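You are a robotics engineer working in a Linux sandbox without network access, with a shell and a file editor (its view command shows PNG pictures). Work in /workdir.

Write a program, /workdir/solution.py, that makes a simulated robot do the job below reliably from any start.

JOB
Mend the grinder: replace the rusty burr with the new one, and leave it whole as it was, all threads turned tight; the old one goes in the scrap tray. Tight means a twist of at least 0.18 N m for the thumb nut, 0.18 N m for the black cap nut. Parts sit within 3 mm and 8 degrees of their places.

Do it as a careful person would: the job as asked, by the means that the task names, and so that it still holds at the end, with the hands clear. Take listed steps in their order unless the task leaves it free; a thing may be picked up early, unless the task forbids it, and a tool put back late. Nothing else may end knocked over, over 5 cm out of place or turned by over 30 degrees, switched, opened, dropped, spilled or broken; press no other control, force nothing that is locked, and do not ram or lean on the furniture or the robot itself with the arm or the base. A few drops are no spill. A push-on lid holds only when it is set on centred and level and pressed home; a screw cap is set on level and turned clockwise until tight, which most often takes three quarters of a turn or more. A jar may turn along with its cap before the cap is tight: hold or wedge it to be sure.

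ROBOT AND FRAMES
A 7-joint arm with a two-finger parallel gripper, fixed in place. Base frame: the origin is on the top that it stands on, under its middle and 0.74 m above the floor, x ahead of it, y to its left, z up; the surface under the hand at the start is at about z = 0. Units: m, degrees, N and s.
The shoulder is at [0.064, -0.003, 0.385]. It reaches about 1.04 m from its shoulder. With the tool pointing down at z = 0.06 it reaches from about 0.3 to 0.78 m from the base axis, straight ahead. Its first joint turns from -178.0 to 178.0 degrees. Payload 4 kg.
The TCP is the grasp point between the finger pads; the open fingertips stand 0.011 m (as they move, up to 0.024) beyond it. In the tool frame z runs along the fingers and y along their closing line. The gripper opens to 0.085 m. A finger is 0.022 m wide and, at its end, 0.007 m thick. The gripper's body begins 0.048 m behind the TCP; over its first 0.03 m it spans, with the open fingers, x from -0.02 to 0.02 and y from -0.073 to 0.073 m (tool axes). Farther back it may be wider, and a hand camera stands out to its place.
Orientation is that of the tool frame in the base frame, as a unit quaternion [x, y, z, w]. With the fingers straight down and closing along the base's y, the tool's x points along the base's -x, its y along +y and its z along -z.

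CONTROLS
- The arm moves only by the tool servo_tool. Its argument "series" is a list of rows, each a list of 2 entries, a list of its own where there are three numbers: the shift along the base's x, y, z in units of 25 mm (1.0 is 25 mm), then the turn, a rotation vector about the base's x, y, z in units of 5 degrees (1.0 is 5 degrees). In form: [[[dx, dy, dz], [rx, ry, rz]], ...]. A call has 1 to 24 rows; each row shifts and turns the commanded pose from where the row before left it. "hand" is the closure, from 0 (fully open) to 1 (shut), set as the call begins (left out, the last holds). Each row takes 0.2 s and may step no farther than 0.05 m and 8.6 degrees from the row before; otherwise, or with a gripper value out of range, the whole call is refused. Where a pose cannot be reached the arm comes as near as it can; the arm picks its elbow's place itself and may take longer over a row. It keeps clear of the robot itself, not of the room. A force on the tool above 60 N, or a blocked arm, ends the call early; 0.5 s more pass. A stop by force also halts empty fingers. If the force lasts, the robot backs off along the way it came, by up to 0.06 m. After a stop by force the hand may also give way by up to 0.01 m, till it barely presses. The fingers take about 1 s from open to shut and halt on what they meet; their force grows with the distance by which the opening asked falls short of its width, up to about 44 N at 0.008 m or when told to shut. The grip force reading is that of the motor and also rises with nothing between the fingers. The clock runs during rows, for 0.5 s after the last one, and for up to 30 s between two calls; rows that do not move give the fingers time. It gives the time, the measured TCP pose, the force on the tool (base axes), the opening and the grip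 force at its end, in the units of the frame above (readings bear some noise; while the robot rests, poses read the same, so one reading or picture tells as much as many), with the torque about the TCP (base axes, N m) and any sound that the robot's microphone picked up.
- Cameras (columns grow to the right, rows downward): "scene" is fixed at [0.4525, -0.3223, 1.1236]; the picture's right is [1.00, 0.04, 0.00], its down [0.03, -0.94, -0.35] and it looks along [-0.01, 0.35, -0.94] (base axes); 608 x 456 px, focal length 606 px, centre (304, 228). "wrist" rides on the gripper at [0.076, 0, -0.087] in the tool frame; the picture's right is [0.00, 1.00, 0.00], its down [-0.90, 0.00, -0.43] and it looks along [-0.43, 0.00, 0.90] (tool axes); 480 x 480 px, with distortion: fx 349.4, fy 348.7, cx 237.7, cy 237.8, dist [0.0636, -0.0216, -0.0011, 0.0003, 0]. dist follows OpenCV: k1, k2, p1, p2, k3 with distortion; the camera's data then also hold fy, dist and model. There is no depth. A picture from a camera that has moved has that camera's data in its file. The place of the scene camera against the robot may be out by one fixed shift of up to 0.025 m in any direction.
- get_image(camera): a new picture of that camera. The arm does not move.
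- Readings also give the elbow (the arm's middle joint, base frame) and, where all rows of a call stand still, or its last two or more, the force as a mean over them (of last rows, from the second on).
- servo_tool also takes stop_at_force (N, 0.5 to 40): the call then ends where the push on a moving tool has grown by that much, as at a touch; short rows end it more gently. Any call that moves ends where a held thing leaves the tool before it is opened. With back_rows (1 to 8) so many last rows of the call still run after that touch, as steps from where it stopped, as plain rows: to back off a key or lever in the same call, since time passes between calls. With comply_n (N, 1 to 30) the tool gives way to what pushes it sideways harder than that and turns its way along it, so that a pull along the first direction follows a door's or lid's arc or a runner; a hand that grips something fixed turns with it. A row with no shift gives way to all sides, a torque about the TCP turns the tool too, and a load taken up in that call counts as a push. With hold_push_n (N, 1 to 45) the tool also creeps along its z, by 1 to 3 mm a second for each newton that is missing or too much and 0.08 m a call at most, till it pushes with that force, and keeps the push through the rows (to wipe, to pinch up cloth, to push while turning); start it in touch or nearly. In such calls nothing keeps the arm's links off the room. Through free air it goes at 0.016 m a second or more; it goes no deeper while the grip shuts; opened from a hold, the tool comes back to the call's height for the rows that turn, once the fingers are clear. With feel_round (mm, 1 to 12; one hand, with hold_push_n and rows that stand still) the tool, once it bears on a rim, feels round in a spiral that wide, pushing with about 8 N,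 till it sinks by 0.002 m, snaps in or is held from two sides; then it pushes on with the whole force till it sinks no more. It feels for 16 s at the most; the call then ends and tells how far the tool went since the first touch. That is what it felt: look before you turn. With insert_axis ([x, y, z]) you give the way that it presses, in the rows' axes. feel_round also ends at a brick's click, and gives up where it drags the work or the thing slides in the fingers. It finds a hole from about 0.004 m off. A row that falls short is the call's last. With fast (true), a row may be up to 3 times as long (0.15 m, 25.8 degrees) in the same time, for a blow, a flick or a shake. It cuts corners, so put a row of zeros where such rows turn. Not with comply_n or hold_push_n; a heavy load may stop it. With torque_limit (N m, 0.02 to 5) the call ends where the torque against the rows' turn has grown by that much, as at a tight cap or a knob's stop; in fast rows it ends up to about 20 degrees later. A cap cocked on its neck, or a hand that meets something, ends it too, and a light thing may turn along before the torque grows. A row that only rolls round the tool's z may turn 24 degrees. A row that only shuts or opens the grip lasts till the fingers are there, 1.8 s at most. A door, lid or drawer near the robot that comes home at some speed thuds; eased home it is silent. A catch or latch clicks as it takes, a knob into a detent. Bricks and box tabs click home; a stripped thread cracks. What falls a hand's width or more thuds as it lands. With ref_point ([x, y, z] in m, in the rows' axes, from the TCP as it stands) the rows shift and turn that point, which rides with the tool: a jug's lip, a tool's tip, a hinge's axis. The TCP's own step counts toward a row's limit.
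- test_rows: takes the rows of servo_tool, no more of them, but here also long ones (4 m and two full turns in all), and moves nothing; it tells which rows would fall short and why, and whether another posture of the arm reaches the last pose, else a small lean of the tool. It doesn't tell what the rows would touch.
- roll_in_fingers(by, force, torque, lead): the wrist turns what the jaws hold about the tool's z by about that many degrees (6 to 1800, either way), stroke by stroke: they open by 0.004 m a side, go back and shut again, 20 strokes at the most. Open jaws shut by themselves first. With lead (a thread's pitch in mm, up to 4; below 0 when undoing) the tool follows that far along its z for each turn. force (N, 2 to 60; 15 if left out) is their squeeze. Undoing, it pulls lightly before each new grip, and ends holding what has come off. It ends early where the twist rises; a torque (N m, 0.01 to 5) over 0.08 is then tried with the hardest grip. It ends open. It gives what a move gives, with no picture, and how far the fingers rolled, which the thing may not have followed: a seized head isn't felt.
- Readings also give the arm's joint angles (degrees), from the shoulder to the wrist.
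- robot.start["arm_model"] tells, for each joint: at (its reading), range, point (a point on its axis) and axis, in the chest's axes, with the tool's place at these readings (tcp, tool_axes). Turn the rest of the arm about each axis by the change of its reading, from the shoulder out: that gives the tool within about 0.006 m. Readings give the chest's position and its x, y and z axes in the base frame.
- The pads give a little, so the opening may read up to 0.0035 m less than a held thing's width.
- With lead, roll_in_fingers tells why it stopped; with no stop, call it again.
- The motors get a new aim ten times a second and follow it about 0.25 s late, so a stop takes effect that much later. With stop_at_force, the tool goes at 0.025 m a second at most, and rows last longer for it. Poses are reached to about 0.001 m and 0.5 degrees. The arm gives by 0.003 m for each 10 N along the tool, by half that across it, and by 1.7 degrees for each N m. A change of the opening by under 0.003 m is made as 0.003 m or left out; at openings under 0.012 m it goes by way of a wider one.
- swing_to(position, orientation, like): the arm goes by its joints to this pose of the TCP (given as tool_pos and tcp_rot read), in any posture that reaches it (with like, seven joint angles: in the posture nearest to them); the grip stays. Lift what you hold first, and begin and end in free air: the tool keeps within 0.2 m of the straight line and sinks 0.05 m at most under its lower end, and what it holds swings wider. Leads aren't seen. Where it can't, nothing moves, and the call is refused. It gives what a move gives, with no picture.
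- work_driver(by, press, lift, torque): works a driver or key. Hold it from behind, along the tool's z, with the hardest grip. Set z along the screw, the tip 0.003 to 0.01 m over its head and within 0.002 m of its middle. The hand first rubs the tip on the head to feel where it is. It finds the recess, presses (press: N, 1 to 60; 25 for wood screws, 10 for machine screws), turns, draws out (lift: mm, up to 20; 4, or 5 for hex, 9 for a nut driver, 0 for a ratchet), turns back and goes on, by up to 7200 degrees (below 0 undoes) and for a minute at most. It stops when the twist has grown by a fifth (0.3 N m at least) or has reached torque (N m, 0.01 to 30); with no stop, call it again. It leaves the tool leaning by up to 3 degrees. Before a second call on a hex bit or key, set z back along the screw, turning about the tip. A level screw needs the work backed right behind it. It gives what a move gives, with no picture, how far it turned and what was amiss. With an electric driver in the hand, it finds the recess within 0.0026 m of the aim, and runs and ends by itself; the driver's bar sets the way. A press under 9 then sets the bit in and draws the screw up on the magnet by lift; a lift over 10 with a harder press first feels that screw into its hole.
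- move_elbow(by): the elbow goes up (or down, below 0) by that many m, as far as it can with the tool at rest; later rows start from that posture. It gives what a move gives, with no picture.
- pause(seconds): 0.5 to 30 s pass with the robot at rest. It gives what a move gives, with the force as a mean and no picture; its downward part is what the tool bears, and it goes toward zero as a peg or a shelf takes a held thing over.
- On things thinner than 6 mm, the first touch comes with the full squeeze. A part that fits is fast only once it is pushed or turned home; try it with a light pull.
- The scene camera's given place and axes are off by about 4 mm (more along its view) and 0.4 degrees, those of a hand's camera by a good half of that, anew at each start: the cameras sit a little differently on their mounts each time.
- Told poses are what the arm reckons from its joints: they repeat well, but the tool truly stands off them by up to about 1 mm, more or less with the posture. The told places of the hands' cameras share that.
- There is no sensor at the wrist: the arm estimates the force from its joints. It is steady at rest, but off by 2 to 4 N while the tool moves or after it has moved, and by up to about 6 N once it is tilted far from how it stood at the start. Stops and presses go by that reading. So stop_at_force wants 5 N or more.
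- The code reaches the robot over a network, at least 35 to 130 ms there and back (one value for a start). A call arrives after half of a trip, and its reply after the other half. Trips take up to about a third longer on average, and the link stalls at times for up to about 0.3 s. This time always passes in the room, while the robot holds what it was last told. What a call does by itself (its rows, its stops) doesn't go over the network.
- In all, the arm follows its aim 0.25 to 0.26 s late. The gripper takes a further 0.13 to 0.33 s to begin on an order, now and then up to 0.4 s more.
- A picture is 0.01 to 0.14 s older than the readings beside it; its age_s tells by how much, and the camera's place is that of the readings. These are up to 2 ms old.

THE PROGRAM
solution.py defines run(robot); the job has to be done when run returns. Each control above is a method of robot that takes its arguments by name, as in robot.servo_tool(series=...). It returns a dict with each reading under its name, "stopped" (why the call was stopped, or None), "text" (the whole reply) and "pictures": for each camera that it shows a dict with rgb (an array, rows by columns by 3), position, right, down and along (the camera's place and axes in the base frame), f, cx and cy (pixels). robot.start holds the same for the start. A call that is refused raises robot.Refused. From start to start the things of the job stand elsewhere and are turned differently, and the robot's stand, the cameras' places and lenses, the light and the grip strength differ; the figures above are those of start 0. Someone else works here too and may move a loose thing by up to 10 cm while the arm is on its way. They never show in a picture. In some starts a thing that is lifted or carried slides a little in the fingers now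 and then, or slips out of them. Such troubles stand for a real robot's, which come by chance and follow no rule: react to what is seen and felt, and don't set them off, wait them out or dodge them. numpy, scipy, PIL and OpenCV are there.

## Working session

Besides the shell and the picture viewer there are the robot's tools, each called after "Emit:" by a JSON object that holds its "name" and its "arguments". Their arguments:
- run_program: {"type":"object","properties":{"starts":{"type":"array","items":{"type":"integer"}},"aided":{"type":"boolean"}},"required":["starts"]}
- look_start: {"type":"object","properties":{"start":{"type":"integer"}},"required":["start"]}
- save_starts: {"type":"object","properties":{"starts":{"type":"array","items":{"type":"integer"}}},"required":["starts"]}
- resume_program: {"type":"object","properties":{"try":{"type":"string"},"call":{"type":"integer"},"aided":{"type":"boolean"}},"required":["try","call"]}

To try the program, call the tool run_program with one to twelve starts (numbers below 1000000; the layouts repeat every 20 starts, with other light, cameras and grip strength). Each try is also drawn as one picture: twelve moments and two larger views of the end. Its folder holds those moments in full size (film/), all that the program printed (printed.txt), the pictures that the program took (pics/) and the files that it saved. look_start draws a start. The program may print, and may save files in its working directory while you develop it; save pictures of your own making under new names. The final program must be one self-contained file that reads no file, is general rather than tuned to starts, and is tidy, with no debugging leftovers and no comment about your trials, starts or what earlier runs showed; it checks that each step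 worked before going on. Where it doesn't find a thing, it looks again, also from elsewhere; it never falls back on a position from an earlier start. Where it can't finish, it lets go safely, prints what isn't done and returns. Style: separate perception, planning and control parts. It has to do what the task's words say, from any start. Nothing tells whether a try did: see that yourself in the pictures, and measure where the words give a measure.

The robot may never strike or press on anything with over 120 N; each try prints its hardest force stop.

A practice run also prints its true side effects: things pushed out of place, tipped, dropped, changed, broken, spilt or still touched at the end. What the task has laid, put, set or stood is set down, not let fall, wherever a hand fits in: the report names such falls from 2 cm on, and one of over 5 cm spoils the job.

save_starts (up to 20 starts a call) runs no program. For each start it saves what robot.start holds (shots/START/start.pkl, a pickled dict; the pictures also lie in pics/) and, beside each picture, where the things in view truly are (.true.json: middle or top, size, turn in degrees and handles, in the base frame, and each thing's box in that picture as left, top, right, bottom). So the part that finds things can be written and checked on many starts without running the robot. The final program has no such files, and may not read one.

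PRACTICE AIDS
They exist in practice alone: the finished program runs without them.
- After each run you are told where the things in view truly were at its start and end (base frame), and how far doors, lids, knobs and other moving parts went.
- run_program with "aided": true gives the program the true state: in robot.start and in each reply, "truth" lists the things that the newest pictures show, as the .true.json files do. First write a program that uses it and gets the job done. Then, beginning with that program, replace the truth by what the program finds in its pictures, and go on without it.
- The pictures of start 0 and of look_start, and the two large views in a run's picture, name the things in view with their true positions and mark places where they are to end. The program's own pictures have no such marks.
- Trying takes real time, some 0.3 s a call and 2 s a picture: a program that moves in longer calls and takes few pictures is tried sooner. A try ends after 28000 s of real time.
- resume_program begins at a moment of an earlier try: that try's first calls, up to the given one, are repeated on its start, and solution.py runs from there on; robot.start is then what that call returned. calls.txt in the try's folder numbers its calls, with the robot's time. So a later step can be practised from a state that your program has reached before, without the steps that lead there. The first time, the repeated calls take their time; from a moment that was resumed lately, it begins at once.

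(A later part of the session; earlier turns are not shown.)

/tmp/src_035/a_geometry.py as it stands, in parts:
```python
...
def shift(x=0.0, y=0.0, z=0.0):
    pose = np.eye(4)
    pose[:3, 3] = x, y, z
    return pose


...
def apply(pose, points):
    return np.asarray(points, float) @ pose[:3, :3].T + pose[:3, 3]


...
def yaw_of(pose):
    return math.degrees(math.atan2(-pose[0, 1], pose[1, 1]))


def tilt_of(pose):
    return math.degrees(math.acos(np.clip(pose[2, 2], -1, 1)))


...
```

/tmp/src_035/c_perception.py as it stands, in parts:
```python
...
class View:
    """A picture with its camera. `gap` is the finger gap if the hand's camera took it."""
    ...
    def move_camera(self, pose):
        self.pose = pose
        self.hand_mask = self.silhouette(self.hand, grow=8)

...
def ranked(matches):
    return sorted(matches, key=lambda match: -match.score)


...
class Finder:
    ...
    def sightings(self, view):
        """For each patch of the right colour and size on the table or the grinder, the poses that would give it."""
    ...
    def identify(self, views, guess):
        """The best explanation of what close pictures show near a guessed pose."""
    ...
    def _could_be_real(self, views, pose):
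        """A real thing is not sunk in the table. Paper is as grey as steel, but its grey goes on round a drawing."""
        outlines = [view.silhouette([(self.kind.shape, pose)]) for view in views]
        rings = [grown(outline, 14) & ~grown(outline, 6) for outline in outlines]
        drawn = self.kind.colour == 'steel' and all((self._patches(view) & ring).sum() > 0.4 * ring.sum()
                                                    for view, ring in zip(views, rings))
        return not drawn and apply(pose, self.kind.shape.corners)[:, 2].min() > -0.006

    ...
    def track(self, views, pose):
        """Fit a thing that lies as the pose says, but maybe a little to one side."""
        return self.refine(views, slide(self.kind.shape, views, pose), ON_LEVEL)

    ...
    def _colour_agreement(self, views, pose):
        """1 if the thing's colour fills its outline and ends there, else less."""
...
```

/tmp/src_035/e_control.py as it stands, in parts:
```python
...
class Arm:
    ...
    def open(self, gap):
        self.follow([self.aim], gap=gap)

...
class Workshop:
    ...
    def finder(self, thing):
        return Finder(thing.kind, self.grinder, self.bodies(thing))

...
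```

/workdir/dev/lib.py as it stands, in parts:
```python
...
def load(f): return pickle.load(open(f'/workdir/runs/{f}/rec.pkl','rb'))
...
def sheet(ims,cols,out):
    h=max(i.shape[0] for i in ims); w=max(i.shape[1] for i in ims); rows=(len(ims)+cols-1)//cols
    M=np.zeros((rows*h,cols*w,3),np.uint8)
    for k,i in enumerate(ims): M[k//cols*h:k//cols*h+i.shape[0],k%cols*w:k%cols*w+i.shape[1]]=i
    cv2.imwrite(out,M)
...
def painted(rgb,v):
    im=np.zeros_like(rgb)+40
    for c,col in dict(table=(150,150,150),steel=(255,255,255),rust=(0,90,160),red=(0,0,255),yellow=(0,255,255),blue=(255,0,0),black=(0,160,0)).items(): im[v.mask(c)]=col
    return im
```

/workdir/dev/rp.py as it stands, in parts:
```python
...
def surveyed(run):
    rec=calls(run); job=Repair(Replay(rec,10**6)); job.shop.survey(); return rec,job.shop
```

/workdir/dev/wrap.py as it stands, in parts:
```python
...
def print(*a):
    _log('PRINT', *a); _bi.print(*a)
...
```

```bash
cd /workdir; sed -n 400,700p src/e_control.py
```

```text
        """The fingers cannot right the hopper from its side or the crank from its head; a push at the top does."""
        way, tools = tipping_pushes(thing, self.terrain(thing))
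        self.travel(self.first_reached(tools, 'tip it back')[1], gap=0)
        self.arm.move(shift(*way) @ self.arm.aim, step=0.005, force=12)
        self.arm.rise(0.06)
        self.arm.open(0.045)
        self.find(thing)

    def _choose_grasp(self, thing):
        """The best grasp in reach. Where loose parts leave no room for any, the fingers may nudge them."""
        heading = heading_of(self.arm.aim)
        options = (grasps(thing, self.grinder, self.terrain(thing), heading)
                   or grasps(thing, self.grinder, Terrain(self.table, [(GRINDER, self.grinder)]), heading))
        return options[self.first_reached((grasp.tool for grasp in options), 'take it')[0]]

    def check_hold(self):
        """Look at the thing in the fingers and note its pose there. Returns how far it has slid."""
        view, shape, finder = self.look(), self.load.kind.shape, self.finder(self.load)
        pads = view.tool @ shift(z=0.015)
        match = finder.either_way_up([view], finder.follow([view], view.tool @ self.held, IN_FINGERS, pads))
        if match.score < 0.75 * self.load.kind.sure:
            return math.inf
        before, self.held = self.held, inverse(view.tool) @ match.pose
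        return np.linalg.norm(apply(self.held, shape.corners) - apply(before, shape.corners), axis=1).mean()

    def park(self):
        """Set what is held down on a free place of the table, upright if the grasp allows."""
        scene, terrain = self.overlook(), self.terrain()
        places = free_places(terrain, scene, self.arm.aim[:3, 3])
        tools = parking_poses(self.load, self.held, self.grasp, places, self.grinder, terrain)
        self.set_down(self.first_reached(tools, 'a free place')[1], 0.0)

    def set_down(self, tool, level):
        arm, thing = self.arm, self.load
        self.travel(shift(z=0.04) @ tool, descend=False)
        self.check_hold()
        pose = tool @ self.held
        if not self.grasp.regrasps and not level and tilt_of(pose) < 40:
            pose = tilted(pose, thing.kind.shape.centre, 0)
        tool = resting(thing.kind.shape, pose, level) @ inverse(self.held)
        arm.move(placed_at(tool, [*tool[:2, 3], arm.aim[2, 3]]))
        if arm.move(shift(z=0.008) @ tool, force=8) and arm.rise(-0.022, step=0.001, force=6):
            raise Trouble('it touched nothing when it was lowered')
        self.let_go(resting(thing.kind.shape, arm.aim @ self.held, level))

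    def let_go(self, pose):
        """Open the fingers, draw back and see that the thing stays in that pose, or how it has settled."""
        arm, thing = self.arm, self.load
        self.load, thing.pose, thing.last = None, pose, pose
        arm.open(self.grasp.gap)
        arm.move(arm.aim @ shift(z=-0.05), step=0.01)
        if self.grasp.regrasps:
            self.find(thing)
        else:
            self.confirm(thing, self.look())

    # Threads and posts

    def _unscrew(self, nut, gap):
        """Turn anticlockwise, stroke by stroke, till the nut follows a light pull."""
        arm, upright = self.arm, self.arm.aim
        rise = STROKE / 360 * THREAD_PITCH
        for stroke in range(MOST_STROKES):
            start = shift(z=stroke * rise) @ upright @ turn(z=wrist_angle(upright) + STROKE / 2)
            self._wind_to(start, gap)
            low = arm.height
            poses = [start] + arm.rolling(start, STROKE)
            if not arm.follow(poses + [shift(z=rise + PULL) @ poses[-1]] * 3, gap=0) or arm.gap < 0.008:
                break
            if arm.height - low > rise + PULL / 2:
                if arm.rise(0.008, step=0.002, force=8):
                    return
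        nut.pose = None
        arm.open(gap)
        arm.rise(0.04)
        raise Trouble('it does not come off its thread')

    def _wind_to(self, start, gap):
        """With open fingers, go to the pose at which the next stroke starts."""
        arm = self.arm
        level = start @ turn(z=wrist_angle(start) - wrist_angle(arm.aim))
        if not arm.follow([arm.aim, level] + arm.rolling(level, wrist_angle(start) - wrist_angle(level)), gap):
            raise Trouble('the open fingers caught on something')

    def line_up(self, part):
        """Hold the part just above its post. Returns the hand's pose with the part in its seat."""
        arm = self.arm
        post = STUD_TOP if part.kind is THUMB_NUT else SPINDLE_TOP
        above = shift(z=post + 0.005 - part.seat[2, 3])
        tools = [above @ tool for tool in seated_poses(part, self.grinder, self.held)]
        self.travel(self.first_reached(tools, 'its seat')[1], descend=False)
        slid = self.check_hold()
        crooked = tilt_of(tool_pose([0, 0, 0], 0) @ self.held)
        if slid > 0.003 or crooked > 8:
            raise Trouble('it has slid in the fingers')
        foot = apply(above @ self.grinder @ part.seat, [0, 0, 0])
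        for _ in range(3):
            tool = min(seated_poses(part, self.grinder, self.held),
                       key=lambda tool: abs(wrap(heading_of(tool) - heading_of(arm.aim))))
            if crooked < 4 or part.threaded:
                tool = tool_pose([0, 0, 0], heading_of(tool))
            hover = shift(*(foot - apply(tool @ self.held, [0, 0, 0]))) @ tool
            if np.linalg.norm((hover - arm.aim)[:3, 3] * [1, 1, 0.2]) < 0.0005:
                break
            arm.move(hover, step=0.005, force=8)
            self.look()
        return inverse(above) @ placed_at(arm.aim, [*arm.aim[:2, 3], hover[2, 3]])

    def slide_on(self, part, seated):
        """Lower the part down its post; where it catches, feel for the way on."""
        arm, above = self.arm, self.arm.aim
        for attempt in range(5):
            arm.move(placed_at(arm.aim, [*arm.aim[:2, 3], seated[2, 3] - SEAT_PLAY]), step=0.002, force=6)
            if arm.height < seated[2, 3] + SEAT_PLAY:
                return
            if attempt % 2 and part.kind.symmetry:
                poses = [arm.aim @ turn(z=angle) for angle in (0, 2, 4, 6, 4, 2, 0, -2, -4, -6, -4, -2, 0)]
                arm.follow(poses, hold_push_n=6)
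            else:
                arm.follow([arm.aim] * 2, hold_push_n=8, feel_round=3)
        arm.move(placed_at(arm.aim, [*arm.aim[:2, 3], above[2, 3]]), force=20)
        raise Trouble('it does not go down to its seat')

    def screw_on(self, nut, seated):
        """Start the nut on its thread and turn it clockwise till it is tight.

        The torque reading is noisy, so the nut has to refuse three strokes in a row.
        """
        arm, gap = self.arm, self.grasp.gap
        self._start_thread(seated)
        upright = placed_at(tool_pose([0, 0, 0], heading_of(arm.aim)),
                            [*apply(self.grinder, nut.seat[:3, 3])[:2], arm.aim[2, 3]])
        start = upright @ turn(z=wrist_angle(upright) - STROKE / 2)
        self.load, nut.last = None, self.grinder @ nut.seat
        refusals = 0
        for _ in range(MOST_STROKES):
            self._wind_to(start, gap)
            stopped = not arm.follow([start] + arm.rolling(start, -STROKE), gap=0, torque_limit=TIGHT)
            if arm.gap < 0.008:
                raise Trouble('it has fallen off its thread')
            turned = (wrist_angle(start) - wrist_angle(arm.aim) + 20) % 360 - 20
            refusals = refusals + 1 if stopped and turned < 45 else 0
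            nut.tight = refusals == 3
            if nut.tight:
                break
            start = shift(z=-min(turned / 360 * THREAD_PITCH, max(0.0, start[2, 3] - seated[2, 3]))) @ start
        self.load = nut

    def _start_thread(self, seated):
        """Press the nut on its post and turn it, till it holds against a light pull."""
        arm, above = self.arm, self.arm.aim
        for attempt in range(5):
            arm.move(placed_at(arm.aim, [*arm.aim[:2, 3], seated[2, 3]]), step=0.001, force=6)
            if attempt > 1:
                arm.follow([arm.aim] * 2, hold_push_n=8, feel_round=3)
            if arm.height < seated[2, 3] + 0.0015:
                break
            pressed = shift(z=-0.002) @ arm.aim
            arm.follow([pressed] + arm.rolling(pressed, STROKE / 2 - wrist_angle(pressed)))
            arm.follow(arm.rolling(arm.aim, -STROKE), torque_limit=TIGHT)
            low = placed_at(arm.aim, [*arm.aim[:2, 3], arm.height])
            arm.follow([shift(z=PULL) @ low] * 3)
            if arm.height - low[2, 3] < PULL / 2:
                arm.move(low)
                return
        arm.move(placed_at(arm.aim, [*arm.aim[:2, 3], above[2, 3]]), force=20)
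        raise Trouble('it does not take the thread')

    def recover(self):
        """After trouble: set the load down for a fresh look, or let what has fallen come to rest."""
        arm, thing = self.arm, self.load
        if thing and arm.loaded and arm.gap > 0.006:
            self.park()
            thing.pose = None
        else:
            if thing:
                self.load, thing.last = None, arm.aim @ self.held
            arm.open(max(arm.gap, 0.045))
            self.robot.pause(seconds=2)
        if arm.flipped:
            self._unwind()


class Repair:
    """The job: take the grinder apart, change the burr and put it together again."""

    def __init__(self, robot):
        self.shop = shop = Workshop(robot)
        *outer, rusty = shop.parts
        self.steps = ([('find the grinder, the tray and the new burr', shop.survey)]
                      + [(f'take off the {part.name}', partial(self.take_off, part)) for part in outer]
                      + [('put the rusty burr in the scrap tray', partial(self.scrap, rusty))]
                      + [(f'fit the {part.name}', partial(self.fit, part)) for part in [shop.new_burr] + outer[::-1]]
                      + [('check the grinder and draw the hand clear', partial(self.check, outer))])

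    def run(self):
        for number, (name, step) in enumerate(self.steps):
            try:
                self._persist(name, step)
            except Stuck as reason:
                print(f'Stopped: {reason}. Not done: ' + '; '.join(name for name, _ in self.steps[number:]) + '.')
                self._withdraw()
                return
        print('Done: the burr is changed, the threads are tight and the old burr is in the tray.')

    def _persist(self, name, step):
        for attempt in range(MOST_TRIES):
            try:
                if attempt:
                    self.shop.recover()
                return step()
            except (Trouble, self.shop.robot.Refused) as trouble:
                print(f'Trouble while trying to {name}: {trouble}.')
        raise Stuck(f'could not {name}')

    def _withdraw(self):
        shop, arm = self.shop, self.shop.arm
        with contextlib.suppress(Trouble, Stuck, shop.robot.Refused):
            if shop.load:
                shop.park()
        with contextlib.suppress(Trouble, shop.robot.Refused):
            if arm.loaded:
                arm.rise(-arm.height, step=0.004, force=6)
            arm.open(max(arm.gap, 0.045))
            arm.rise(max(0.0, 0.33 - arm.height), force=20)

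    def take_off(self, part):
        shop = self.shop
        if shop.load is not part and part.pose is None:
            shop.find(part)
        if shop.load is part or shop.on_grinder(part):
            shop.pick(part)
            shop.park()

    def scrap(self, burr):
        shop, tray = self.shop, self.shop.tray
        if shop.load is not burr and burr.pose is None:
            shop.find(burr)
        if shop.load is burr or not shop.in_tray(burr):
            shop.pick(burr)
            self._see_tray()
            tools = tray_poses(burr.kind.shape, shop.held, shop.grasp.gap, tray.pose, shop.terrain())
            shop.set_down(shop.first_reached(tools, 'the tray')[1], TRAY_FLOOR)
        self._see_tray()
        if not shop.in_tray(burr):
            raise Trouble('it is not in the tray')

    def _see_tray(self):
        shop, tray = self.shop, self.shop.tray
        if tray.pose is not None:
            view = shop.look_from(tray.pose[:3, 3], 0.16, 0)
            with contextlib.suppress(Trouble):
                return shop.confirm(tray, view)
        shop.find(tray)

    def fit(self, part):
        shop = self.shop
        if shop.load is not part and part.pose is None:
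            shop.find(part)
        if shop.seated(part) and (part.tight or not part.threaded):
            return
        shop.pick(part)
        for _ in range(4):
            if shop.grasp.regrasps:
                shop.park()
                shop.pick(part)
        if shop.grasp.regrasps:
            raise Trouble('it could not be stood upright')
        seated = shop.line_up(part)
        (shop.screw_on if part.threaded else shop.slide_on)(part, seated)
        shop.let_go(shop.grinder @ part.seat)
        if not shop.seated(part):
            raise Trouble('it is not in its seat')

    def check(self, parts):
        shop = self.shop
        views = [shop.look_from(shop.grinder[:3, 3], 0.24, wrist) for wrist in (-120, 0, 120)]
        shop.travel(viewpoint(shop.grinder[:3, 3], 0.33, 0), gap=FULL_GAP)
        for part in parts:
            seat, finder = shop.grinder @ part.seat, shop.finder(part)
            match = best(finder.refine(views, seat @ turn(z=yaw), ON_POST, seat) for yaw in (-4, 0, 4))
            shop.note(part, match.pose)
            if match.score < part.kind.sure / 2 or not shop.seated(part) or (part.threaded and not part.tight):
                raise Stuck(f'the {part.name} is not tight in its seat')


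def run(robot):
    Repair(robot).run()
```

```bash
cd /workdir; cat src/b_things.py src/d_planning.py
```

```text
# The hand. Its camera stands out on the tool's +x side, which is called its heading.

ARM_AXIS = np.array([0.06, 0.0])
FULL_GAP = 0.0852
CAMERA_MOUNT = shift(0.0758, 0.0, -0.0865) @ turn(y=-25.53) @ turn(z=90)


def tool_pose(position, heading, pitch=0.0):
    """Fingers down and the camera towards `heading`; a positive pitch lifts the camera."""
    return shift(*position) @ turn(z=heading) @ turn(y=-pitch) @ turn(x=180)


def heading_of(tool):
    return math.degrees(math.atan2(tool[0, 1], -tool[1, 1]))


def bearing_of(point):
    return math.degrees(math.atan2(point[1] - ARM_AXIS[1], point[0] - ARM_AXIS[0]))


def radius_of(point):
    return np.linalg.norm(np.asarray(point)[..., :2] - ARM_AXIS, axis=-1)


def wrist_angle(tool):
    """About where the last joint stands in this pose; it turns 175 degrees either way."""
    return wrap(heading_of(tool) - bearing_of(tool[:3, 3]))


@lru_cache(maxsize=None)
def finger_shape(gap_mm):
    half = gap_mm / 2000
    tip = 0.0245 - 0.0135 * (2 * half / FULL_GAP) ** 2.6
    solids = []
    for side in (1, -1):
        back = side * (half + 0.009)
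        solids += [
            box(0.011, 0.0035, tip - 0.038, tip, y=side * (half + 0.0035)),
            Solid(rectangle(0.008, 0.003, tip - 0.010, y=back), rectangle(0.0135, 0.008, tip - 0.040, y=back)),
            Solid(rectangle(0.015, 0.008, tip - 0.042, y=back), rectangle(0.0195, 0.008, -0.062, y=side * 0.016)),
            Solid(rectangle(0.0135, 0.008, tip - 0.045, y=side * (half + 0.02)),
                  rectangle(0.0135, 0.012, -0.05, y=side * (0.052 + 0.2 * half)))]
    return Shape(solids, spacing=0.005)


def fingers(gap):
    return finger_shape(max(0, round(gap * 1000)))


HAND_BODY = np.vstack([Shape([box(0.02, 0.05, -0.078, -0.048), box(0.035, 0.025, -0.125, -0.075, x=0.066)],
                             spacing=0.01).points]
                      + [circle(0.04 if z > -0.14 else 0.05, z, sides=20) for z in np.arange(-0.08, -0.36, -0.02)])


def hand_points(gap):
    return np.vstack([fingers(gap).points, HAND_BODY])


# The things. Each has its origin under its axis, at its foot; the grinder's x runs through its
# two studs and its crank points along +y.

STUD_X = 0.085
BOARD_HALF, BOARD_TOP = np.array([0.112, 0.062]), 0.07
STUD_TOP, SPINDLE_TOP = 0.087, 0.166
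THREAD_PITCH = 0.001
TRAY_FLOOR = 0.004

GRINDER = Shape([box(0.119, 0.07, 0.0, 0.01), box(0.105, 0.055, 0.01, 0.063), box(*BOARD_HALF, 0.063, BOARD_TOP),
                 box(0.005, 0.009, 0.03, 0.04, y=-0.064),
                 box(0.004, 0.004, BOARD_TOP, 0.156), lathe((0.003, 0.156), (0.003, SPINDLE_TOP))]
                + [lathe((0.003, BOARD_TOP), (0.003, STUD_TOP), x=x) for x in (-STUD_X, STUD_X)], spacing=0.003)


@dataclass(eq=False)
class Kind:
    """What a thing looks like, how it can lie and how it is held."""
    shape: Shape
    colour: str
    symmetry: float             # the turn about its axis after which it looks the same; 0 if round
    fill: float = 0.8           # the share of its outline that shows this colour
    sure: float = 0.33          # the score from which a fit is believed
    grip: float = 0.0           # height of the TCP over its foot when it is held upright
    width: float = 0.0          # between the fingers
    slack: float = 0.016        # how much wider than that the fingers open
    headings: tuple = tuple(range(0, 360, 15))      # of the hand against the thing, the best first
    handle: tuple = None        # where the fingertips can take it when it has fallen over
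    rolls: tuple = (0,)         # turns about its y that give the ways it can lie
    flips: tuple = ()           # the same about its x
    steepest: float = 180       # the tilt beyond which it has to be tipped back before it can be taken

    def ways_to_lie(self):
        return [turn(y=roll) for roll in self.rolls] + [turn(x=flip) for flip in self.flips]

    def settled(self, pose):
        """About how it comes to lie on the table when it is let go in this pose."""
        tilt = min(np.abs(self.rolls), key=lambda roll: abs(roll - tilt_of(pose)))
        return resting(self.shape, tilted(pose, self.shape.centre, tilt), 0.0)

    def plainest(self, pose, last):
        """Of poses that look the same: a plain ring counts as upright, a long thing as turned least from `last`."""
        if self.rolls == (0, 90) and tilt_of(pose) > 90:
            return pose @ shift(*2 * self.shape.centre) @ turn(y=180)
        if self.symmetry == 180 and last is not None and pose[:3, 1] @ last[:3, 1] < 0:
            return pose @ turn(z=180)
        return pose


def through_hole(loop, height):
    return [loop + height * UP, loop[::-1]]


THREAD_MOUTH = circle(0.0044, 0.0, sides=12)[::-1]
BURR_SHAPE = Shape([lathe((0.019, 0.0), (0.0215, 0.004), (0.011, 0.024)), lathe((0.012, 0.018), (0.012, 0.036))],
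                   through_hole(rectangle(0.0044, 0.0044, 0.0), 0.036))
NEW_BURR = Kind(BURR_SHAPE, 'steel', 90, fill=0.35, sure=0.28, grip=0.05, width=0.024, handle=(0, 0, 0.029),
                rolls=(0, 106, 180))
RUSTY_BURR = replace(NEW_BURR, colour='rust', fill=0.55)
HOPPER = Kind(Shape([box(0.029, 0.1, 0.0, 0.006), lathe((0.025, 0.006), (0.025, 0.024)),
                     lathe((0.025, 0.024), (0.042, 0.0515)), lathe((0.0133, 0.0515), (0.0133, 0.06))],
                    [circle(0.039, 0.0515), rectangle(0.0075, 0.039, 0.053), circle(0.006, 0.06, sides=16)]
                    + [circle(0.004, 0.006, y=y, sides=12) for y in (-STUD_X, STUD_X)], spacing=0.003),
              'red', 180, fill=0.6, grip=0.07, width=0.026, slack=0.008, headings=(-90, 90), rolls=(0, 75),
              steepest=25)
THUMB_NUT = Kind(Shape([lathe((0.0079, 0.0), (0.0079, 0.008)), lathe((0.0133, 0.008), (0.0133, 0.022))],
                       [THREAD_MOUTH, circle(0.0034, 0.022, sides=12)]),
                 'yellow', 0, grip=0.034, width=0.026, slack=0.012, handle=(0, 0, 0.015), rolls=(0, 90, 180))
COLLAR = Kind(Shape([lathe((0.017, 0.0), (0.017, 0.014))], through_hole(circle(0.0076, 0.0, sides=16), 0.014)),
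              'black', 0, grip=0.0265, width=0.034, handle=(0, 0, 0.007), rolls=(0, 90))
CRANK = Kind(Shape([box(0.012, 0.012, 0.0, 0.012), box(0.0075, 0.043, 0.0, 0.01, y=0.055),
                    lathe((0.0065, 0.01), (0.012, 0.0255), (0.012, 0.0405), (0.0058, 0.048), y=0.088)],
                   through_hole(rectangle(0.0045, 0.0045, 0.0), 0.012)),
             'steel', 360, fill=0.5, grip=0.026, width=0.024, headings=(-90, 90), handle=(0, 0.088, 0.033),
             rolls=(0, 82, -82), flips=(159,), steepest=125)
CAP_NUT = Kind(Shape([lathe((0.013, 0.0), (0.013, 0.015), (0.0113, 0.0193), (0.0065, 0.0214), (0.001, 0.022))],
                     [THREAD_MOUTH]),
               'black', 0, grip=0.028, width=0.026, slack=0.012, handle=(0, 0, 0.01), rolls=(0, 90, 180))
TRAY = Kind(Shape([box(0.065, 0.05, 0.0, TRAY_FLOOR)]
                  + [box(0.0015, 0.05, 0.0, 0.03, x=x) for x in (-0.0635, 0.0635)]
                  + [box(0.065, 0.0015, 0.0, 0.03, y=y) for y in (-0.0485, 0.0485)], spacing=0.004), 'blue', 180)

# The colours that each body may be taken for.
LOOKS = {GRINDER: (), TRAY.shape: (), BURR_SHAPE: ('steel', 'rust'), HOPPER.shape: ('rust',), CRANK.shape: ('steel',),
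         THUMB_NUT.shape: ('yellow', 'rust'), COLLAR.shape: ('black', 'steel'), CAP_NUT.shape: ('black', 'steel')}


@dataclass(eq=False)
class Thing:
    name: str
    kind: Kind
    seat: np.ndarray = None     # its place in the grinder's frame
    threaded: bool = False
    pose: np.ndarray = None     # where it stands; None while it is held or not known
    last: np.ndarray = None     # where it was last seen or let go
    tight: bool = False         # whether the hand has turned it tight
    failed_grasps: list = field(default_factory=list)       # poses of the hand, since it last held the thing
    empty_places: list = field(default_factory=list)        # where pictures showed it but the fingers found nothing


def grinder_parts():
    """The parts of the whole grinder, in the order in which they come off."""
    return [Thing('cap nut', CAP_NUT, shift(z=0.156), threaded=True),
            Thing('crank', CRANK, shift(z=0.144)),
            Thing('collar', COLLAR, shift(z=0.13)),
            Thing('left thumb nut', THUMB_NUT, shift(-STUD_X, 0.0, 0.076), threaded=True),
            Thing('right thumb nut', THUMB_NUT, shift(STUD_X, 0.0, 0.076), threaded=True),
            Thing('hopper', HOPPER, shift(z=BOARD_TOP) @ turn(z=90)),
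            Thing('rusty burr', RUSTY_BURR, shift(z=BOARD_TOP))]


def resting(shape, pose, level):
    """The pose raised or lowered till the shape stands on this level."""
    return shift(z=level - apply(pose, shape.corners)[:, 2].min()) @ pose


# ======================================================================================
# Planning
# ======================================================================================

MAP_REACH, FINE_CELL, COARSE_CELL = 0.9, 0.002, 0.006
UNSEEN_SLOPE, UNSEEN_HEIGHT = 2.5, 0.3
SHOULDER, WRIST_LENGTH, WRIST_RANGE = np.array([*ARM_AXIS, 0.385]), 0.31, (0.25, 0.725)
SWEEP = 105         # the arm works within this bearing to either side
STROKE = 300
PITCHES = (-38, -27, -15, 0, 15, 32, 43, 55)
SELF_RIGHTING = 20  # a part that is set down at this tilt drops on to its foot


def cells(points, cell):
    """Rows and columns of a map that is centred on the arm."""
    index = np.floor((points[:, :2] - ARM_AXIS + MAP_REACH) / cell).astype(int)
    return tuple(index.clip(0, round(2 * MAP_REACH / cell) - 1).T)


class Table:
    """The places that pictures have shown to be bare table, or where a known thing has stood."""

    def __init__(self):
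        steps = (np.arange(round(2 * MAP_REACH / COARSE_CELL)) + 0.5) * COARSE_CELL - MAP_REACH
        x, y = np.meshgrid(steps + ARM_AXIS[0], steps + ARM_AXIS[1], indexing='ij')
        self.points = np.dstack([x, y, np.zeros_like(x)])
        self.seen = np.zeros(x.shape, bool)

    def add_view(self, view):
        self.seen |= view.lookup(opened(view.mask('table'), 2), self.points.reshape(-1, 3)).reshape(self.seen.shape)

    def add_body(self, shape, pose):
        foot = np.zeros(self.seen.shape, bool)
        foot[cells(apply(pose, shape.bulk), COARSE_CELL)] = True
        self.seen |= ndimage.binary_fill_holes(grown(foot, 3))

    def top(self):
        return max(blobs(~opened(~self.seen, 2)), key=lambda blob: blob[1])[0]


class Terrain:
    """A height map of the known bodies. Where the table has not been seen, it rises steeply."""

    def __init__(self, table, bodies):
        self.table, top = table, table.top()
        size = (round(2 * MAP_REACH / FINE_CELL),) * 2
        heights = np.zeros(size, np.float32)
        solids = [apply(pose, solid.corners) for shape, pose in bodies for solid in shape.solids]
        for corners in sorted(solids, key=lambda corners: corners[:, 2].max()):
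            outline = cv2.convexHull(np.column_stack(cells(corners, FINE_CELL)[::-1]).astype(np.int32))
            cv2.fillConvexPoly(heights, outline, float(corners[:, 2].max()))
        self.to_edge = ndimage.distance_transform_edt(top) * COARSE_CELL
        self.to_body = ndimage.distance_transform_edt(cv2.resize(heights, top.shape) <= 0) * COARSE_CELL
        unseen = np.minimum(ndimage.distance_transform_edt(~top) * COARSE_CELL * UNSEEN_SLOPE, UNSEEN_HEIGHT)
        heights = np.maximum(heights, cv2.resize(unseen.astype(np.float32), size))
        self.heights = {margin: cv2.dilate(heights, disc(round(margin / FINE_CELL))) for margin in (0.0, 0.006, 0.014)}

    def headroom(self, points, margin):
        """How far the points stay above everything that is within `margin` of them, seen from above."""
        return float((points[:, 2] - self.heights[margin][cells(points, FINE_CELL)]).min())

    def admits(self, tool, gap, margin):
        """Whether the open hand fits there. Walls are not mapped, so a leaning wrist has to stay over the table."""
        wrist = apply(tool, [[0, 0, -WRIST_LENGTH]])
        if not within_reach(tool) or (tilt_of(tool) < 160 and self.to_edge[cells(wrist, COARSE_CELL)][0] < 0.07):
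            return False
        return self.headroom(apply(tool, hand_points(gap)), margin) > -0.002


def within_reach(tool):
    """A hand that leans steeply needs its wrist well out from the base, or the elbow drops."""
    wrist, nearest = apply(tool, [0, 0, -WRIST_LENGTH]), 0.2 if tilt_of(tool) > 160 else 0.33
    return (WRIST_RANGE[0] < np.linalg.norm(wrist - SHOULDER) < WRIST_RANGE[1] and radius_of(wrist) > nearest
            and abs(bearing_of(wrist)) < SWEEP and abs(wrist_angle(tool)) < 160)


def within_sight(point):
    """Whether the hand can come near enough for a close look."""
    return 0.15 < radius_of(point) < MAP_REACH and abs(bearing_of(point)) < SWEEP + 10


def viewpoint(point, height, wrist):
    """The hand above a point, or as near to it as the arm comes."""
    farthest = math.sqrt(0.71 ** 2 - (height + WRIST_LENGTH - SHOULDER[2]) ** 2)
    bearing, radius = np.clip(bearing_of(point), -SWEEP, SWEEP), np.clip(radius_of(point), 0.3, farthest)
    return tool_pose(apply(shift(*ARM_AXIS) @ turn(z=bearing), [radius, 0, height]), bearing + wrist)


def route(terrain, start, goal, points, clearance, floor):
    """Poses from above `start` to above `goal`, round the arm's base and over what is in the way.

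    The hand travels upright and leans only at the two ends. The points, given in the tool's
    frame, keep `clearance` from all bodies and `floor` from the table.
    """
    ends = np.array([[bearing_of(tool[:3, 3]), radius_of(tool[:3, 3]), wrist_angle(tool),
                      *turn_between(turn(x=180), turn(z=-heading_of(tool)) @ tool)] for tool in (start, goal)])
    stations = [ends[0], *(ends * [1, 1, 1, 0, 0, 0] if np.abs(ends[:, 3:]).max() > 20 else []), ends[1]]
    samples = [ends[0]]
    for here, there in zip(stations, stations[1:]):
        swept, stretched, rolled, *leaning = there - here
        length = math.hypot(math.radians(swept) * ends[:, 1].max(), stretched)
        count = max(length / 0.02, (abs(swept + rolled) + np.linalg.norm(leaning)) / 8,
                    abs(goal[2, 3] - start[2, 3]) / 0.03 / (len(stations) - 1), 1)
        samples += list(np.linspace(here, there, math.ceil(count) + 1)[1:])
    poses, lowest = [], []
    for bearing, radius, wrist, *lean in samples:
        poses.append(shift(*ARM_AXIS) @ turn(z=bearing) @ shift(radius) @ turn(z=wrist) @ turn(*lean) @ turn(x=180))
        swept_points = apply(poses[-1], points)
        lowest.append(max(clearance - terrain.headroom(swept_points, 0.014), floor - swept_points[:, 2].min()))
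    rows = np.arange(len(poses))
    lowest = (np.array(lowest) - 0.03 * np.abs(rows - rows[:, None])).max(axis=1)
    direct = np.linspace(max(start[2, 3], lowest[0]), max(goal[2, 3], lowest[-1]), len(poses))
    return [shift(z=height) @ pose for height, pose in zip(np.maximum(lowest, direct), poses)]


@dataclass
class Grasp:
    tool: np.ndarray
    handle: tuple       # the point of the thing that the fingers centre
    width: float        # of the thing there
    gap: float          # of the open fingers
    regrasps: int       # how often it has yet to be set down till it is held along its axis, as for fitting it
    next_pitch: float   # of the hand when it sets the thing down again
    cost: float


def square_grasps(thing, grinder):
    """Grasps along the axis. The hopper and the crank should go back the way round that they were."""
    kind = thing.kind
    for heading in kind.headings:
        tool = tool_pose([0, 0, kind.grip], heading)
        same_way = kind.symmetry < 180 or within_reach(grinder @ thing.seat @ tool)
        if same_way or kind.symmetry == 180:
            cost = 0.5 * (not same_way) + 0.5 * (kind is CRANK and heading > 0)
            yield Grasp(thing.pose @ tool, (0, 0, 0), kind.width, kind.width + kind.slack, 0, 0, cost)


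def stretched_grasps(thing, square):
    """These square grasps leaning towards the arm, to fetch a thing that an upright hand does not reach."""
    handle = (0, 0, thing.kind.grip - 0.014)
    pivot = shift(*apply(thing.pose, handle)) @ turn(z=bearing_of(thing.pose[:3, 3]))
    for grasp, lean in itertools.product(square, (7, 14, 21)):
        tool = pivot @ turn(y=-lean) @ inverse(pivot) @ grasp.tool
        pitch = math.degrees(math.asin(tool[2, 0]))
        yield replace(grasp, tool=tool, handle=handle, regrasps=1, next_pitch=pitch, cost=grasp.cost + 1 + lean / 50)


def fingertips_at(thing, handle, width, heading, pitch, lift=0.002):
    """The hand with its fingertips round a point of the thing, but `lift` above what that lies on."""
    tool = tool_pose(apply(thing.pose, handle), heading, pitch) @ shift(z=-0.018)
    foot, tips = apply(thing.pose, thing.kind.shape.corners), apply(tool, fingers(width).corners)
    return shift(z=max(0.0, foot[:, 2].min() + lift - tips[:, 2].min())) @ tool


def slanted_grasps(thing):
    """Grasps with the fingertips from which a pitch of the hand stands the thing up, or helps towards that."""
    kind, axis = thing.kind, thing.pose[:3, 2]
    if abs(axis[2]) > 0.9:
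        ways = [(heading, kind.handle, kind.width, True) for heading in range(0, 360, 15)]
    else:
        towards = math.degrees(math.atan2(axis[1], axis[0]))
        middle, length = (*kind.handle[:2], kind.shape.centre[2]), 2 * kind.shape.centre[2]
        ways = [(towards + side, kind.handle, kind.width, True) for side in (0, 180)]
        ways += [(towards + side, middle, length, False) for side in (-90, 90)]
    for heading, handle, width, across_axis in ways:
        lean = math.degrees(math.atan2(axis @ turn(z=heading)[:3, 0], axis[2]))
        stands = 2 if abs(axis[2] + 1) < 0.3 else 1
        outcomes = [(0, stands + 1)]
        if across_axis:
            outcomes.append((math.copysign(np.clip(abs(lean) - SELF_RIGHTING, 0, 70), lean), stands))
        for pitch in PITCHES:
            tool = fingertips_at(thing, handle, width, heading, pitch)
            for change, regrasps in outcomes:
                if PITCHES[0] - 1 <= pitch + change <= PITCHES[-1] + 1:
                    steepest = max(abs(pitch), abs(pitch + change))
                    yield Grasp(tool, handle, width, width + 0.016, regrasps, pitch + change, regrasps + steepest / 200)


def loose_grasps(thing):
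    """Grasps from any side, which only serve to fetch the thing out of a tight place."""
    for heading in range(0, 360, 10):
        axes = inverse(thing.pose) @ shift(*apply(thing.pose, thing.kind.handle)) @ turn(z=heading)
        x, y, _ = apply(inverse(axes), thing.kind.shape.points).T
        across = y[np.abs(x) < 0.013]
        handle, width = apply(axes, [0, (across.min() + across.max()) / 2, 0]), np.ptp(across)
        for pitch, lift in itertools.product(PITCHES if width < 0.06 else (), (0.002, 0.011)):
            tool = fingertips_at(thing, handle, width, heading, pitch, lift)
            yield Grasp(tool, handle, 0.018, width + 0.012, 3, pitch, 3 + abs(pitch) / 200 + 20 * lift + 10 * width)


def grasps(thing, grinder, terrain, heading):
    """The grasps that leave the open hand clear, the best first. `heading` is the hand's present one."""
    found = list(square_grasps(thing, grinder)) if tilt_of(thing.pose) < 40 else []
    found += list(slanted_grasps(thing) if thing.kind.handle else stretched_grasps(thing, found))
    found = [grasp for grasp in found if terrain.admits(grasp.tool, grasp.gap, 0.0)]
    if thing.kind.handle and (thing.failed_grasps or not found):
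        found += [grasp for grasp in loose_grasps(thing) if terrain.admits(grasp.tool, grasp.gap, 0.0)]
    for grasp in found:
        grasp.cost += 1.5 * sum(alike(grasp.tool, tool, 0.01, 20) for tool in thing.failed_grasps)
        grasp.cost += 0.4 * (not terrain.admits(grasp.tool, grasp.gap, 0.006))
        grasp.cost += (abs(wrist_angle(grasp.tool)) + abs(wrap(heading_of(grasp.tool) - heading))) / 1500
    return sorted(found, key=lambda grasp: grasp.cost)


def tipping_pushes(thing, terrain):
    """The way to push a long thing that has rolled over, and poses of the shut hand to start from."""
    corners, across = apply(thing.pose, thing.kind.shape.corners), unit(np.cross(thing.pose[:3, 1], UP))
    way = -across * math.copysign(1, across @ thing.pose[:3, 2])
    start, heading = corners[corners[:, 2].argmax()] + 0.012 * UP - 0.028 * way, math.degrees(math.atan2(*way[1::-1]))
    tools = [tool_pose(start, heading + side) for side in (0, 180, 90, -90)]
    return 0.065 * way, [tool for tool in tools if terrain.admits(tool, 0.0, 0.0)]


def standing_at(shape, held, orientation, place, level):
    """The hand's pose with that orientation in which the thing held rests over a place."""
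    thing = orientation @ held
    thing = shift(*(place[:2] - apply(thing, shape.centre)[:2])) @ thing
    return resting(shape, thing, level) @ inverse(held)


def free_places(terrain, scene, near):
    """Points of the bare table, the best first: close by, in easy reach and away from the edges."""
    places = terrain.table.points[::3, ::3].reshape(-1, 3)
    to_edge, to_body = (room[cells(places, COARSE_CELL)] for room in (terrain.to_edge, terrain.to_body))
    radius = radius_of(places)
    cost = (np.linalg.norm(places[:, :2] - near[:2], axis=1) + 3 * np.maximum(0, 0.11 - to_edge)
            + 3 * np.maximum(0, np.abs(radius - 0.48) - 0.11)
            + 0.15 * ~scene.lookup(opened(scene.mask('table'), 10), places))
    usable = (np.minimum(to_edge, to_body) > 0.03) & (np.abs(radius - 0.5) < 0.2)
    return places[usable][np.argsort(cost[usable])]


def parking_poses(thing, held, grasp, places, grinder, terrain):
    """Poses of the hand for setting a thing down so that it can be taken again, and by a better grasp if need be."""
    shape, orientation = thing.kind.shape, tool_pose([0, 0, 0], 0, grasp.next_pitch)

    def improves(pose):
        after = grasps(replace(thing, pose=thing.kind.settled(pose)), grinder, terrain, 0)
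        return after and after[0].regrasps < grasp.regrasps

    for room, improve in ((0.035, grasp.regrasps > 0), (0.015, False)):
        for place in places[:600:6] if improve else places:
            for wrist in sorted(range(-120, 121, 30 if improve else 15), key=abs):
                tool = standing_at(shape, held, turn(z=bearing_of(place) + wrist) @ orientation, place, 0.0)
                outline = cells(apply(tool @ held, shape.bulk), COARSE_CELL)
                if min(terrain.to_edge[outline].min(), terrain.to_body[outline].min()) < room:
                    continue
                if terrain.admits(tool, grasp.gap, 0.014) and (not improve or improves(tool @ held)):
                    yield tool
                    break


def tray_poses(shape, held, gap, tray, terrain):
    """Poses of the hand for setting a thing down in the tray; it leans only where it has to."""
    options = itertools.product((0, 10, -10, 20, -20, 30, 45), np.linspace(-0.03, 0.03, 5),
                                np.linspace(-0.016, 0.016, 3), (0, -45, 45))
    for lean, x, y, wrist in sorted(options, key=lambda option: abs(option[0]) / 200 + math.hypot(*option[1:3])):
        place = apply(tray, [x, y, 0])
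        orientation = turn(z=bearing_of(place)) @ turn(y=-lean) @ tool_pose([0, 0, 0], wrist)
        tool = standing_at(shape, held, orientation, place, TRAY_FLOOR)
        if within_reach(shift(z=0.05) @ tool) and terrain.admits(tool, gap, 0.0):
            yield tool


def seated_poses(part, grinder, held):
    """Poses of the hand with the part in its seat, the best first. A nut starts with the wrist wound back."""
    wanted = STROKE / 2 - 10 if part.threaded else 0
    tools = [grinder @ part.seat @ turn(z=yaw) @ inverse(held) for yaw in np.arange(0, 360, part.kind.symmetry or 10)]
    if part.kind.symmetry < 180:
        tools.sort(key=lambda tool: abs(wrist_angle(tool) - wanted))
    return list(filter(within_reach, tools))
```

```bash
cd /workdir; cat dev/lib.py; cat dev/t32.py; sed -n 1,70p runs/035_start151/calls.txt; cat runs/035_start151/printed.txt; ls runs/035_start151/pics | head -50
```

```text
import glob,pickle,time,sys,json
for _f in sorted(glob.glob(__import__('os').environ.get('SRC','/workdir/src')+'/*.py')): exec(compile(open(_f).read(),_f,'exec'))
np.set_printoptions(precision=2,suppress=True,linewidth=170)
def load(f): return pickle.load(open(f'/workdir/runs/{f}/rec.pkl','rb'))
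RUNS=['009_start9','011_start29','011_start36','011_start22','011_start27','011_start31','011_start33','011_start35']+[f'008_start{s}' for s in (0,1,3,5,8,13,14)]
def gpose(rec):
    for r in rec:
        for t in r[2]:
            if t['name']=='grinder hopper': return shift(*t['centre'][:2])@turn(z=t['yaw'])
def draw(im,view,shape,pose,sc,org,col=(0,255,0)):
    pts,sp=shape.visible_edges(apply(inverse(pose),view.pose[:3,3]))
    for q in view.project(apply(pose,pts)):
        u=((q+0.5-org)*sc-0.5)
        if np.all(np.abs(u)<1e4): cv2.circle(im,(int(round(u[0])),int(round(u[1]))),1,col,-1)
def crop(rgb,centre,half,sc):
    org=np.round(np.array(centre)-half).astype(int)
    M=np.array([[sc,0,(0.5-org[0])*sc-0.5],[0,sc,(0.5-org[1])*sc-0.5]],float)
    return cv2.warpAffine(np.ascontiguousarray(rgb[:,:,::-1]),M,(int(round(2*half*sc)),)*2,flags=cv2.INTER_CUBIC),org
def sheet(ims,cols,out):
    h=max(i.shape[0] for i in ims); w=max(i.shape[1] for i in ims); rows=(len(ims)+cols-1)//cols
    M=np.zeros((rows*h,cols*w,3),np.uint8)
    for k,i in enumerate(ims): M[k//cols*h:k//cols*h+i.shape[0],k%cols*w:k%cols*w+i.shape[1]]=i
    cv2.imwrite(out,M)
def label(im,t,y=14): cv2.putText(im,t,(3,y),0,0.42,(0,0,0),3); cv2.putText(im,t,(3,y),0,0.42,(0,255,255),1); return im
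def painted(rgb,v):
    im=np.zeros_like(rgb)+40
    for c,col in dict(table=(150,150,150),steel=(255,255,255),rust=(0,90,160),red=(0,0,255),yellow=(0,255,255),blue=(255,0,0),black=(0,160,0)).items(): im[v.mask(c)]=col
    return im
exec(open('/workdir/dev/rp.py').read())
rec,shop=surveyed(sys.argv[1]); ims=[]
run,*ids=sys.argv[2].split(':'); rec=calls(run)
for i in map(int,ids):
    while rec[i][0]!='get_image': i+=1
    p=pic(rec,i); v=view_at(shop,rec,i)
    ims+= [label(cv2.resize(p['rgb'][:,:,::-1],(360,360)),f'{run} {i}'),cv2.resize(painted(p['rgb'],v),(360,360))]
sheet(ims,4,'/workdir/v/b.png')
1 1.1 s servo_tool
2 1.2 s get_image
3 10.2 s swing_to
4 11.5 s servo_tool
5 11.6 s get_image
6 14.6 s servo_tool
7 17.6 s servo_tool
8 17.6 s get_image
9 20.7 s servo_tool
10 23.6 s servo_tool
11 23.6 s get_image
12 26.7 s servo_tool
13 29.6 s servo_tool
14 29.6 s get_image
15 31.1 s get_image
16 34.6 s servo_tool
17 34.6 s get_image
18 38.5 s servo_tool
19 38.5 s get_image
20 43.3 s servo_tool
21 43.4 s get_image
22 47.2 s servo_tool
23 47.2 s get_image
24 55.6 s servo_tool
25 55.6 s get_image
26 59.5 s servo_tool
27 59.5 s get_image
28 68.5 s servo_tool
29 68.6 s get_image
30 71.9 s servo_tool
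31 71.9 s get_image
32 76.2 s servo_tool
33 76.2 s get_image
34 80.2 s servo_tool
35 80.4 s get_image
36 80.5 s get_image
37 87.9 s servo_tool
38 87.9 s get_image
39 91.7 s servo_tool
40 91.8 s get_image
41 100.6 s servo_tool
42 100.7 s get_image
43 104.5 s servo_tool
44 104.5 s get_image
45 113.8 s servo_tool
46 116.0 s servo_tool
47 116.0 s get_image
48 119.0 s servo_tool
49 119.1 s get_image
50 122.9 s servo_tool
51 123.0 s get_image
52 134.6 s test_rows
53 135.5 s servo_tool
54 139.1 s servo_tool
55 139.1 s get_image
56 139.3 s test_rows
57 140.3 s servo_tool
58 142.6 s servo_tool
59 142.7 s get_image
60 144.1 s servo_tool
61 147.4 s servo_tool
62 153.6 s servo_tool
63 159.6 s servo_tool
64 165.8 s servo_tool
65 171.8 s servo_tool
66 178.0 s servo_tool
67 184.1 s servo_tool
68 190.3 s servo_tool
69 196.5 s servo_tool
70 202.8 s servo_tool
Trouble while trying to fit the new burr: no way to take it.
Trouble while trying to fit the new burr: no way to take it.
Trouble while trying to fit the new burr: no way to take it.
Trouble while trying to fit the new burr: no way to take it.
Trouble while trying to fit the new burr: no way to take it.
Trouble while trying to fit the new burr: no way to take it.
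Trouble while trying to fit the new burr: no way to take it.
Trouble while trying to fit the new burr: no way to take it.
Stopped: could not fit the new burr. Not done: fit the new burr; fit the hopper; fit the right thumb nut; fit the left thumb nut; fit the collar; fit the crank; fit the cap nut; check the grinder and draw the hand clear.
000_scene.json
000_scene.png
000_wrist.json
000_wrist.png
002_scene.json
002_scene.png
006_wrist.json
006_wrist.png
010_wrist.json
010_wrist.png
014_wrist.json
014_wrist.png
018_wrist.json
018_wrist.png
019_scene.json
019_scene.png
021_wrist.json
021_wrist.png
024_wrist.json
024_wrist.png
026_wrist.json
026_wrist.png
029_wrist.json
029_wrist.png
032_wrist.json
032_wrist.png
034_wrist.json
034_wrist.png
037_wrist.json
037_wrist.png
039_wrist.json
039_wrist.png
042_wrist.json
042_wrist.png
044_wrist.json
044_wrist.png
045_scene.json
045_scene.png
048_wrist.json
048_wrist.png
050_wrist.json
050_wrist.png
053_wrist.json
053_wrist.png
055_wrist.json
055_wrist.png
059_wrist.json
059_wrist.png
061_wrist.json
061_wrist.png
```

```bash
cd /workdir; python -c "
import cv2, numpy as np
a=[cv2.imread(f'runs/035_start151/pics/{n}_wrist.png') for n in ('026','029')]
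b=[cv2.imread(f'runs/036_start151/pics/{n}_wrist.png') for n in ('026','029')]
cv2.imwrite('v/a.png', np.vstack([np.hstack(a),np.hstack(b)]))
"; ls runs/036_start151/pics
```

```text
000_scene.json
000_scene.png
000_wrist.json
000_wrist.png
002_scene.json
002_scene.png
006_wrist.json
006_wrist.png
010_wrist.json
010_wrist.png
014_wrist.json
014_wrist.png
018_wrist.json
018_wrist.png
019_scene.json
019_scene.png
021_wrist.json
021_wrist.png
024_wrist.json
024_wrist.png
026_wrist.json
026_wrist.png
029_wrist.json
029_wrist.png
```

View /workdir/v/a.png

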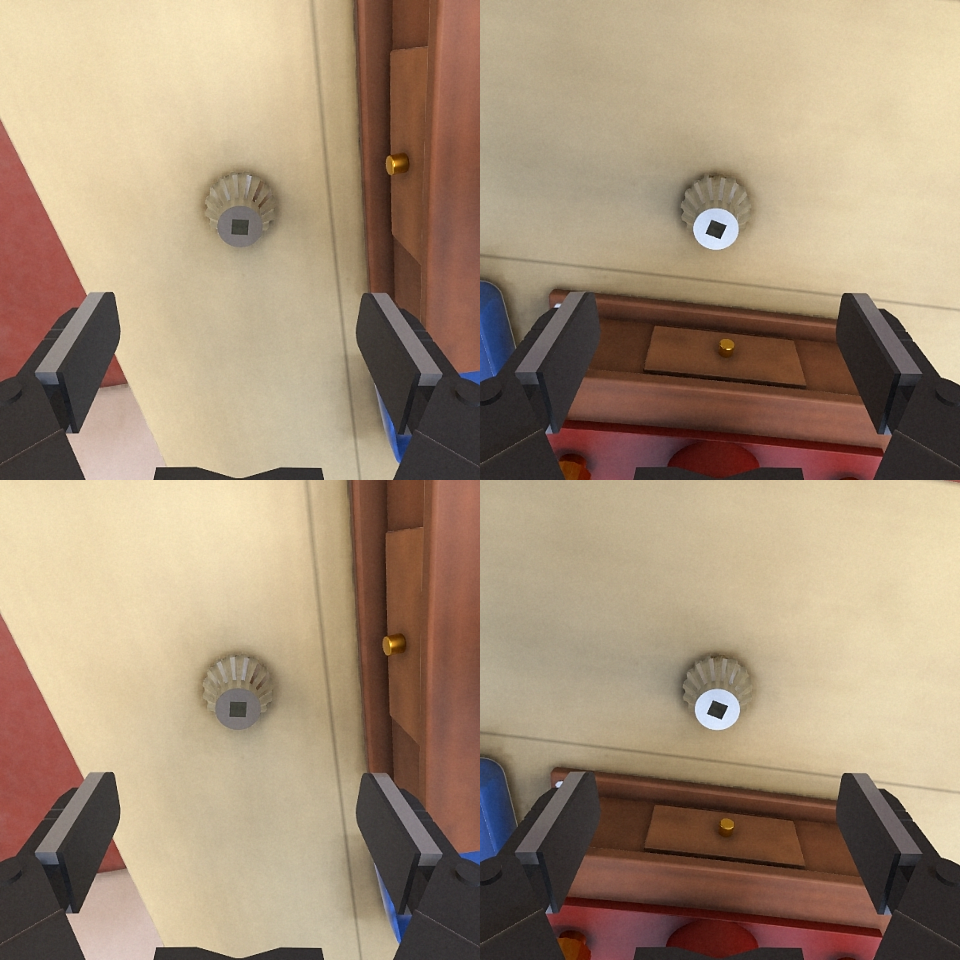

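```bash
cd /workdir; cat runs/035_start151/pics/026_wrist.json; cat > dev/t35.py <<'EOF'
exec(open('/workdir/dev/rp.py').read())
from PIL import Image
def filed(run,name):
    p=json.load(open(f'/workdir/runs/{run}/pics/{name}.json')); p['rgb']=np.array(Image.open(f'/workdir/runs/{run}/pics/{name}.png').convert('RGB')); return p
rec,shop=surveyed('036_start151')
views=[]
for n in ('026_wrist','029_wrist'):
    v=View(filed('035_start151',n),shop.wrist_tint,0.0852); v.move_camera(v.pose@shop.wrist_error); views.append(v)
true=shop.new_burr.pose; print(true)
f=shop.finder(shop.new_burr)
shape=f.kind.shape
def show(tag,m): print(tag,round(m.score,3),apply(m.pose,shape.centre)*1000,'tilt',round(tilt_of(m.pose),1),'yaw',round(yaw_of(m.pose),1),'low',round(apply(m.pose,shape.corners)[:,2].min()*1000,1),'col',round(f._colour_agreement(views,m.pose),2))
poses=[m.pose for v in views for ms in f.sightings(v) for m in ms]
fits=ranked(f.track(views,p) for p in poses)
for m in fits[:8]: show('fit',m)
show('true',f.track(views,true))
for dx in (0,0.003,0.006):
    t=time.time(); m=f.identify(views,shift(dx)@true); show('ident',m); print(time.time()-t, f._could_be_real(views,m.pose))
sheet([x for v,n in zip(views,('026_wrist','029_wrist')) for x in (painted(filed('035_start151',n)['rgb'],v),)],2,'v/b.png')
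EOF
python dev/t35.py
```

```text
{"position": [0.6077, 0.4198, 0.208], "right": [-0.2074, -0.9783, -0.006], "down": [-0.8808, 0.184, 0.4363], "along": [-0.4257, 0.0959, -0.8998], "f": 349.4, "cx": 237.7, "cy": 237.8, "fy": 348.7, "dist": [0.0636, -0.0216, -0.0011, 0.0003, 0], "model": "radial", "age_s": 0.098}[[ 0.25 -0.97  0.    0.53]
 [ 0.97  0.25 -0.    0.44]
 [ 0.    0.    1.    0.  ]
 [ 0.    0.    0.    1.  ]]
fit 0.303 [532.53 435.16  17.99] tilt 0.0 yaw -13.4 low -0.0 col 0.68
fit 0.303 [532.53 435.16  17.99] tilt 0.0 yaw -13.2 low -0.0 col 0.68
fit 0.303 [532.52 435.13  17.99] tilt 0.0 yaw 72.8 low -0.0 col 0.69
fit 0.294 [532.45 435.13  18.01] tilt 0.0 yaw 73.7 low 0.0 col 0.69
fit 0.293 [532.47 435.13  18.  ] tilt 0.0 yaw 74.5 low 0.0 col 0.69
fit 0.293 [532.49 435.14  18.  ] tilt 0.0 yaw 73.0 low -0.0 col 0.69
fit 0.277 [532.48 435.12  18.  ] tilt 0.0 yaw -4.3 low 0.0 col 0.69
fit 0.276 [532.48 435.14  18.01] tilt 0.0 yaw -6.0 low 0.0 col 0.69
true 0.295 [532.49 435.16  18.  ] tilt 0.0 yaw 75.1 low 0.0 col 0.68
ident 0.303 [532.53 435.16  17.99] tilt 0.0 yaw -13.4 low -0.0 col 0.68
6.169571876525879 True
ident 0.303 [532.53 435.16  17.99] tilt 0.0 yaw -13.4 low -0.0 col 0.68
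6.123865365982056 True
ident 0.303 [532.53 435.16  17.99] tilt 0.0 yaw -13.4 low -0.0 col 0.68
5.733088254928589 True
```

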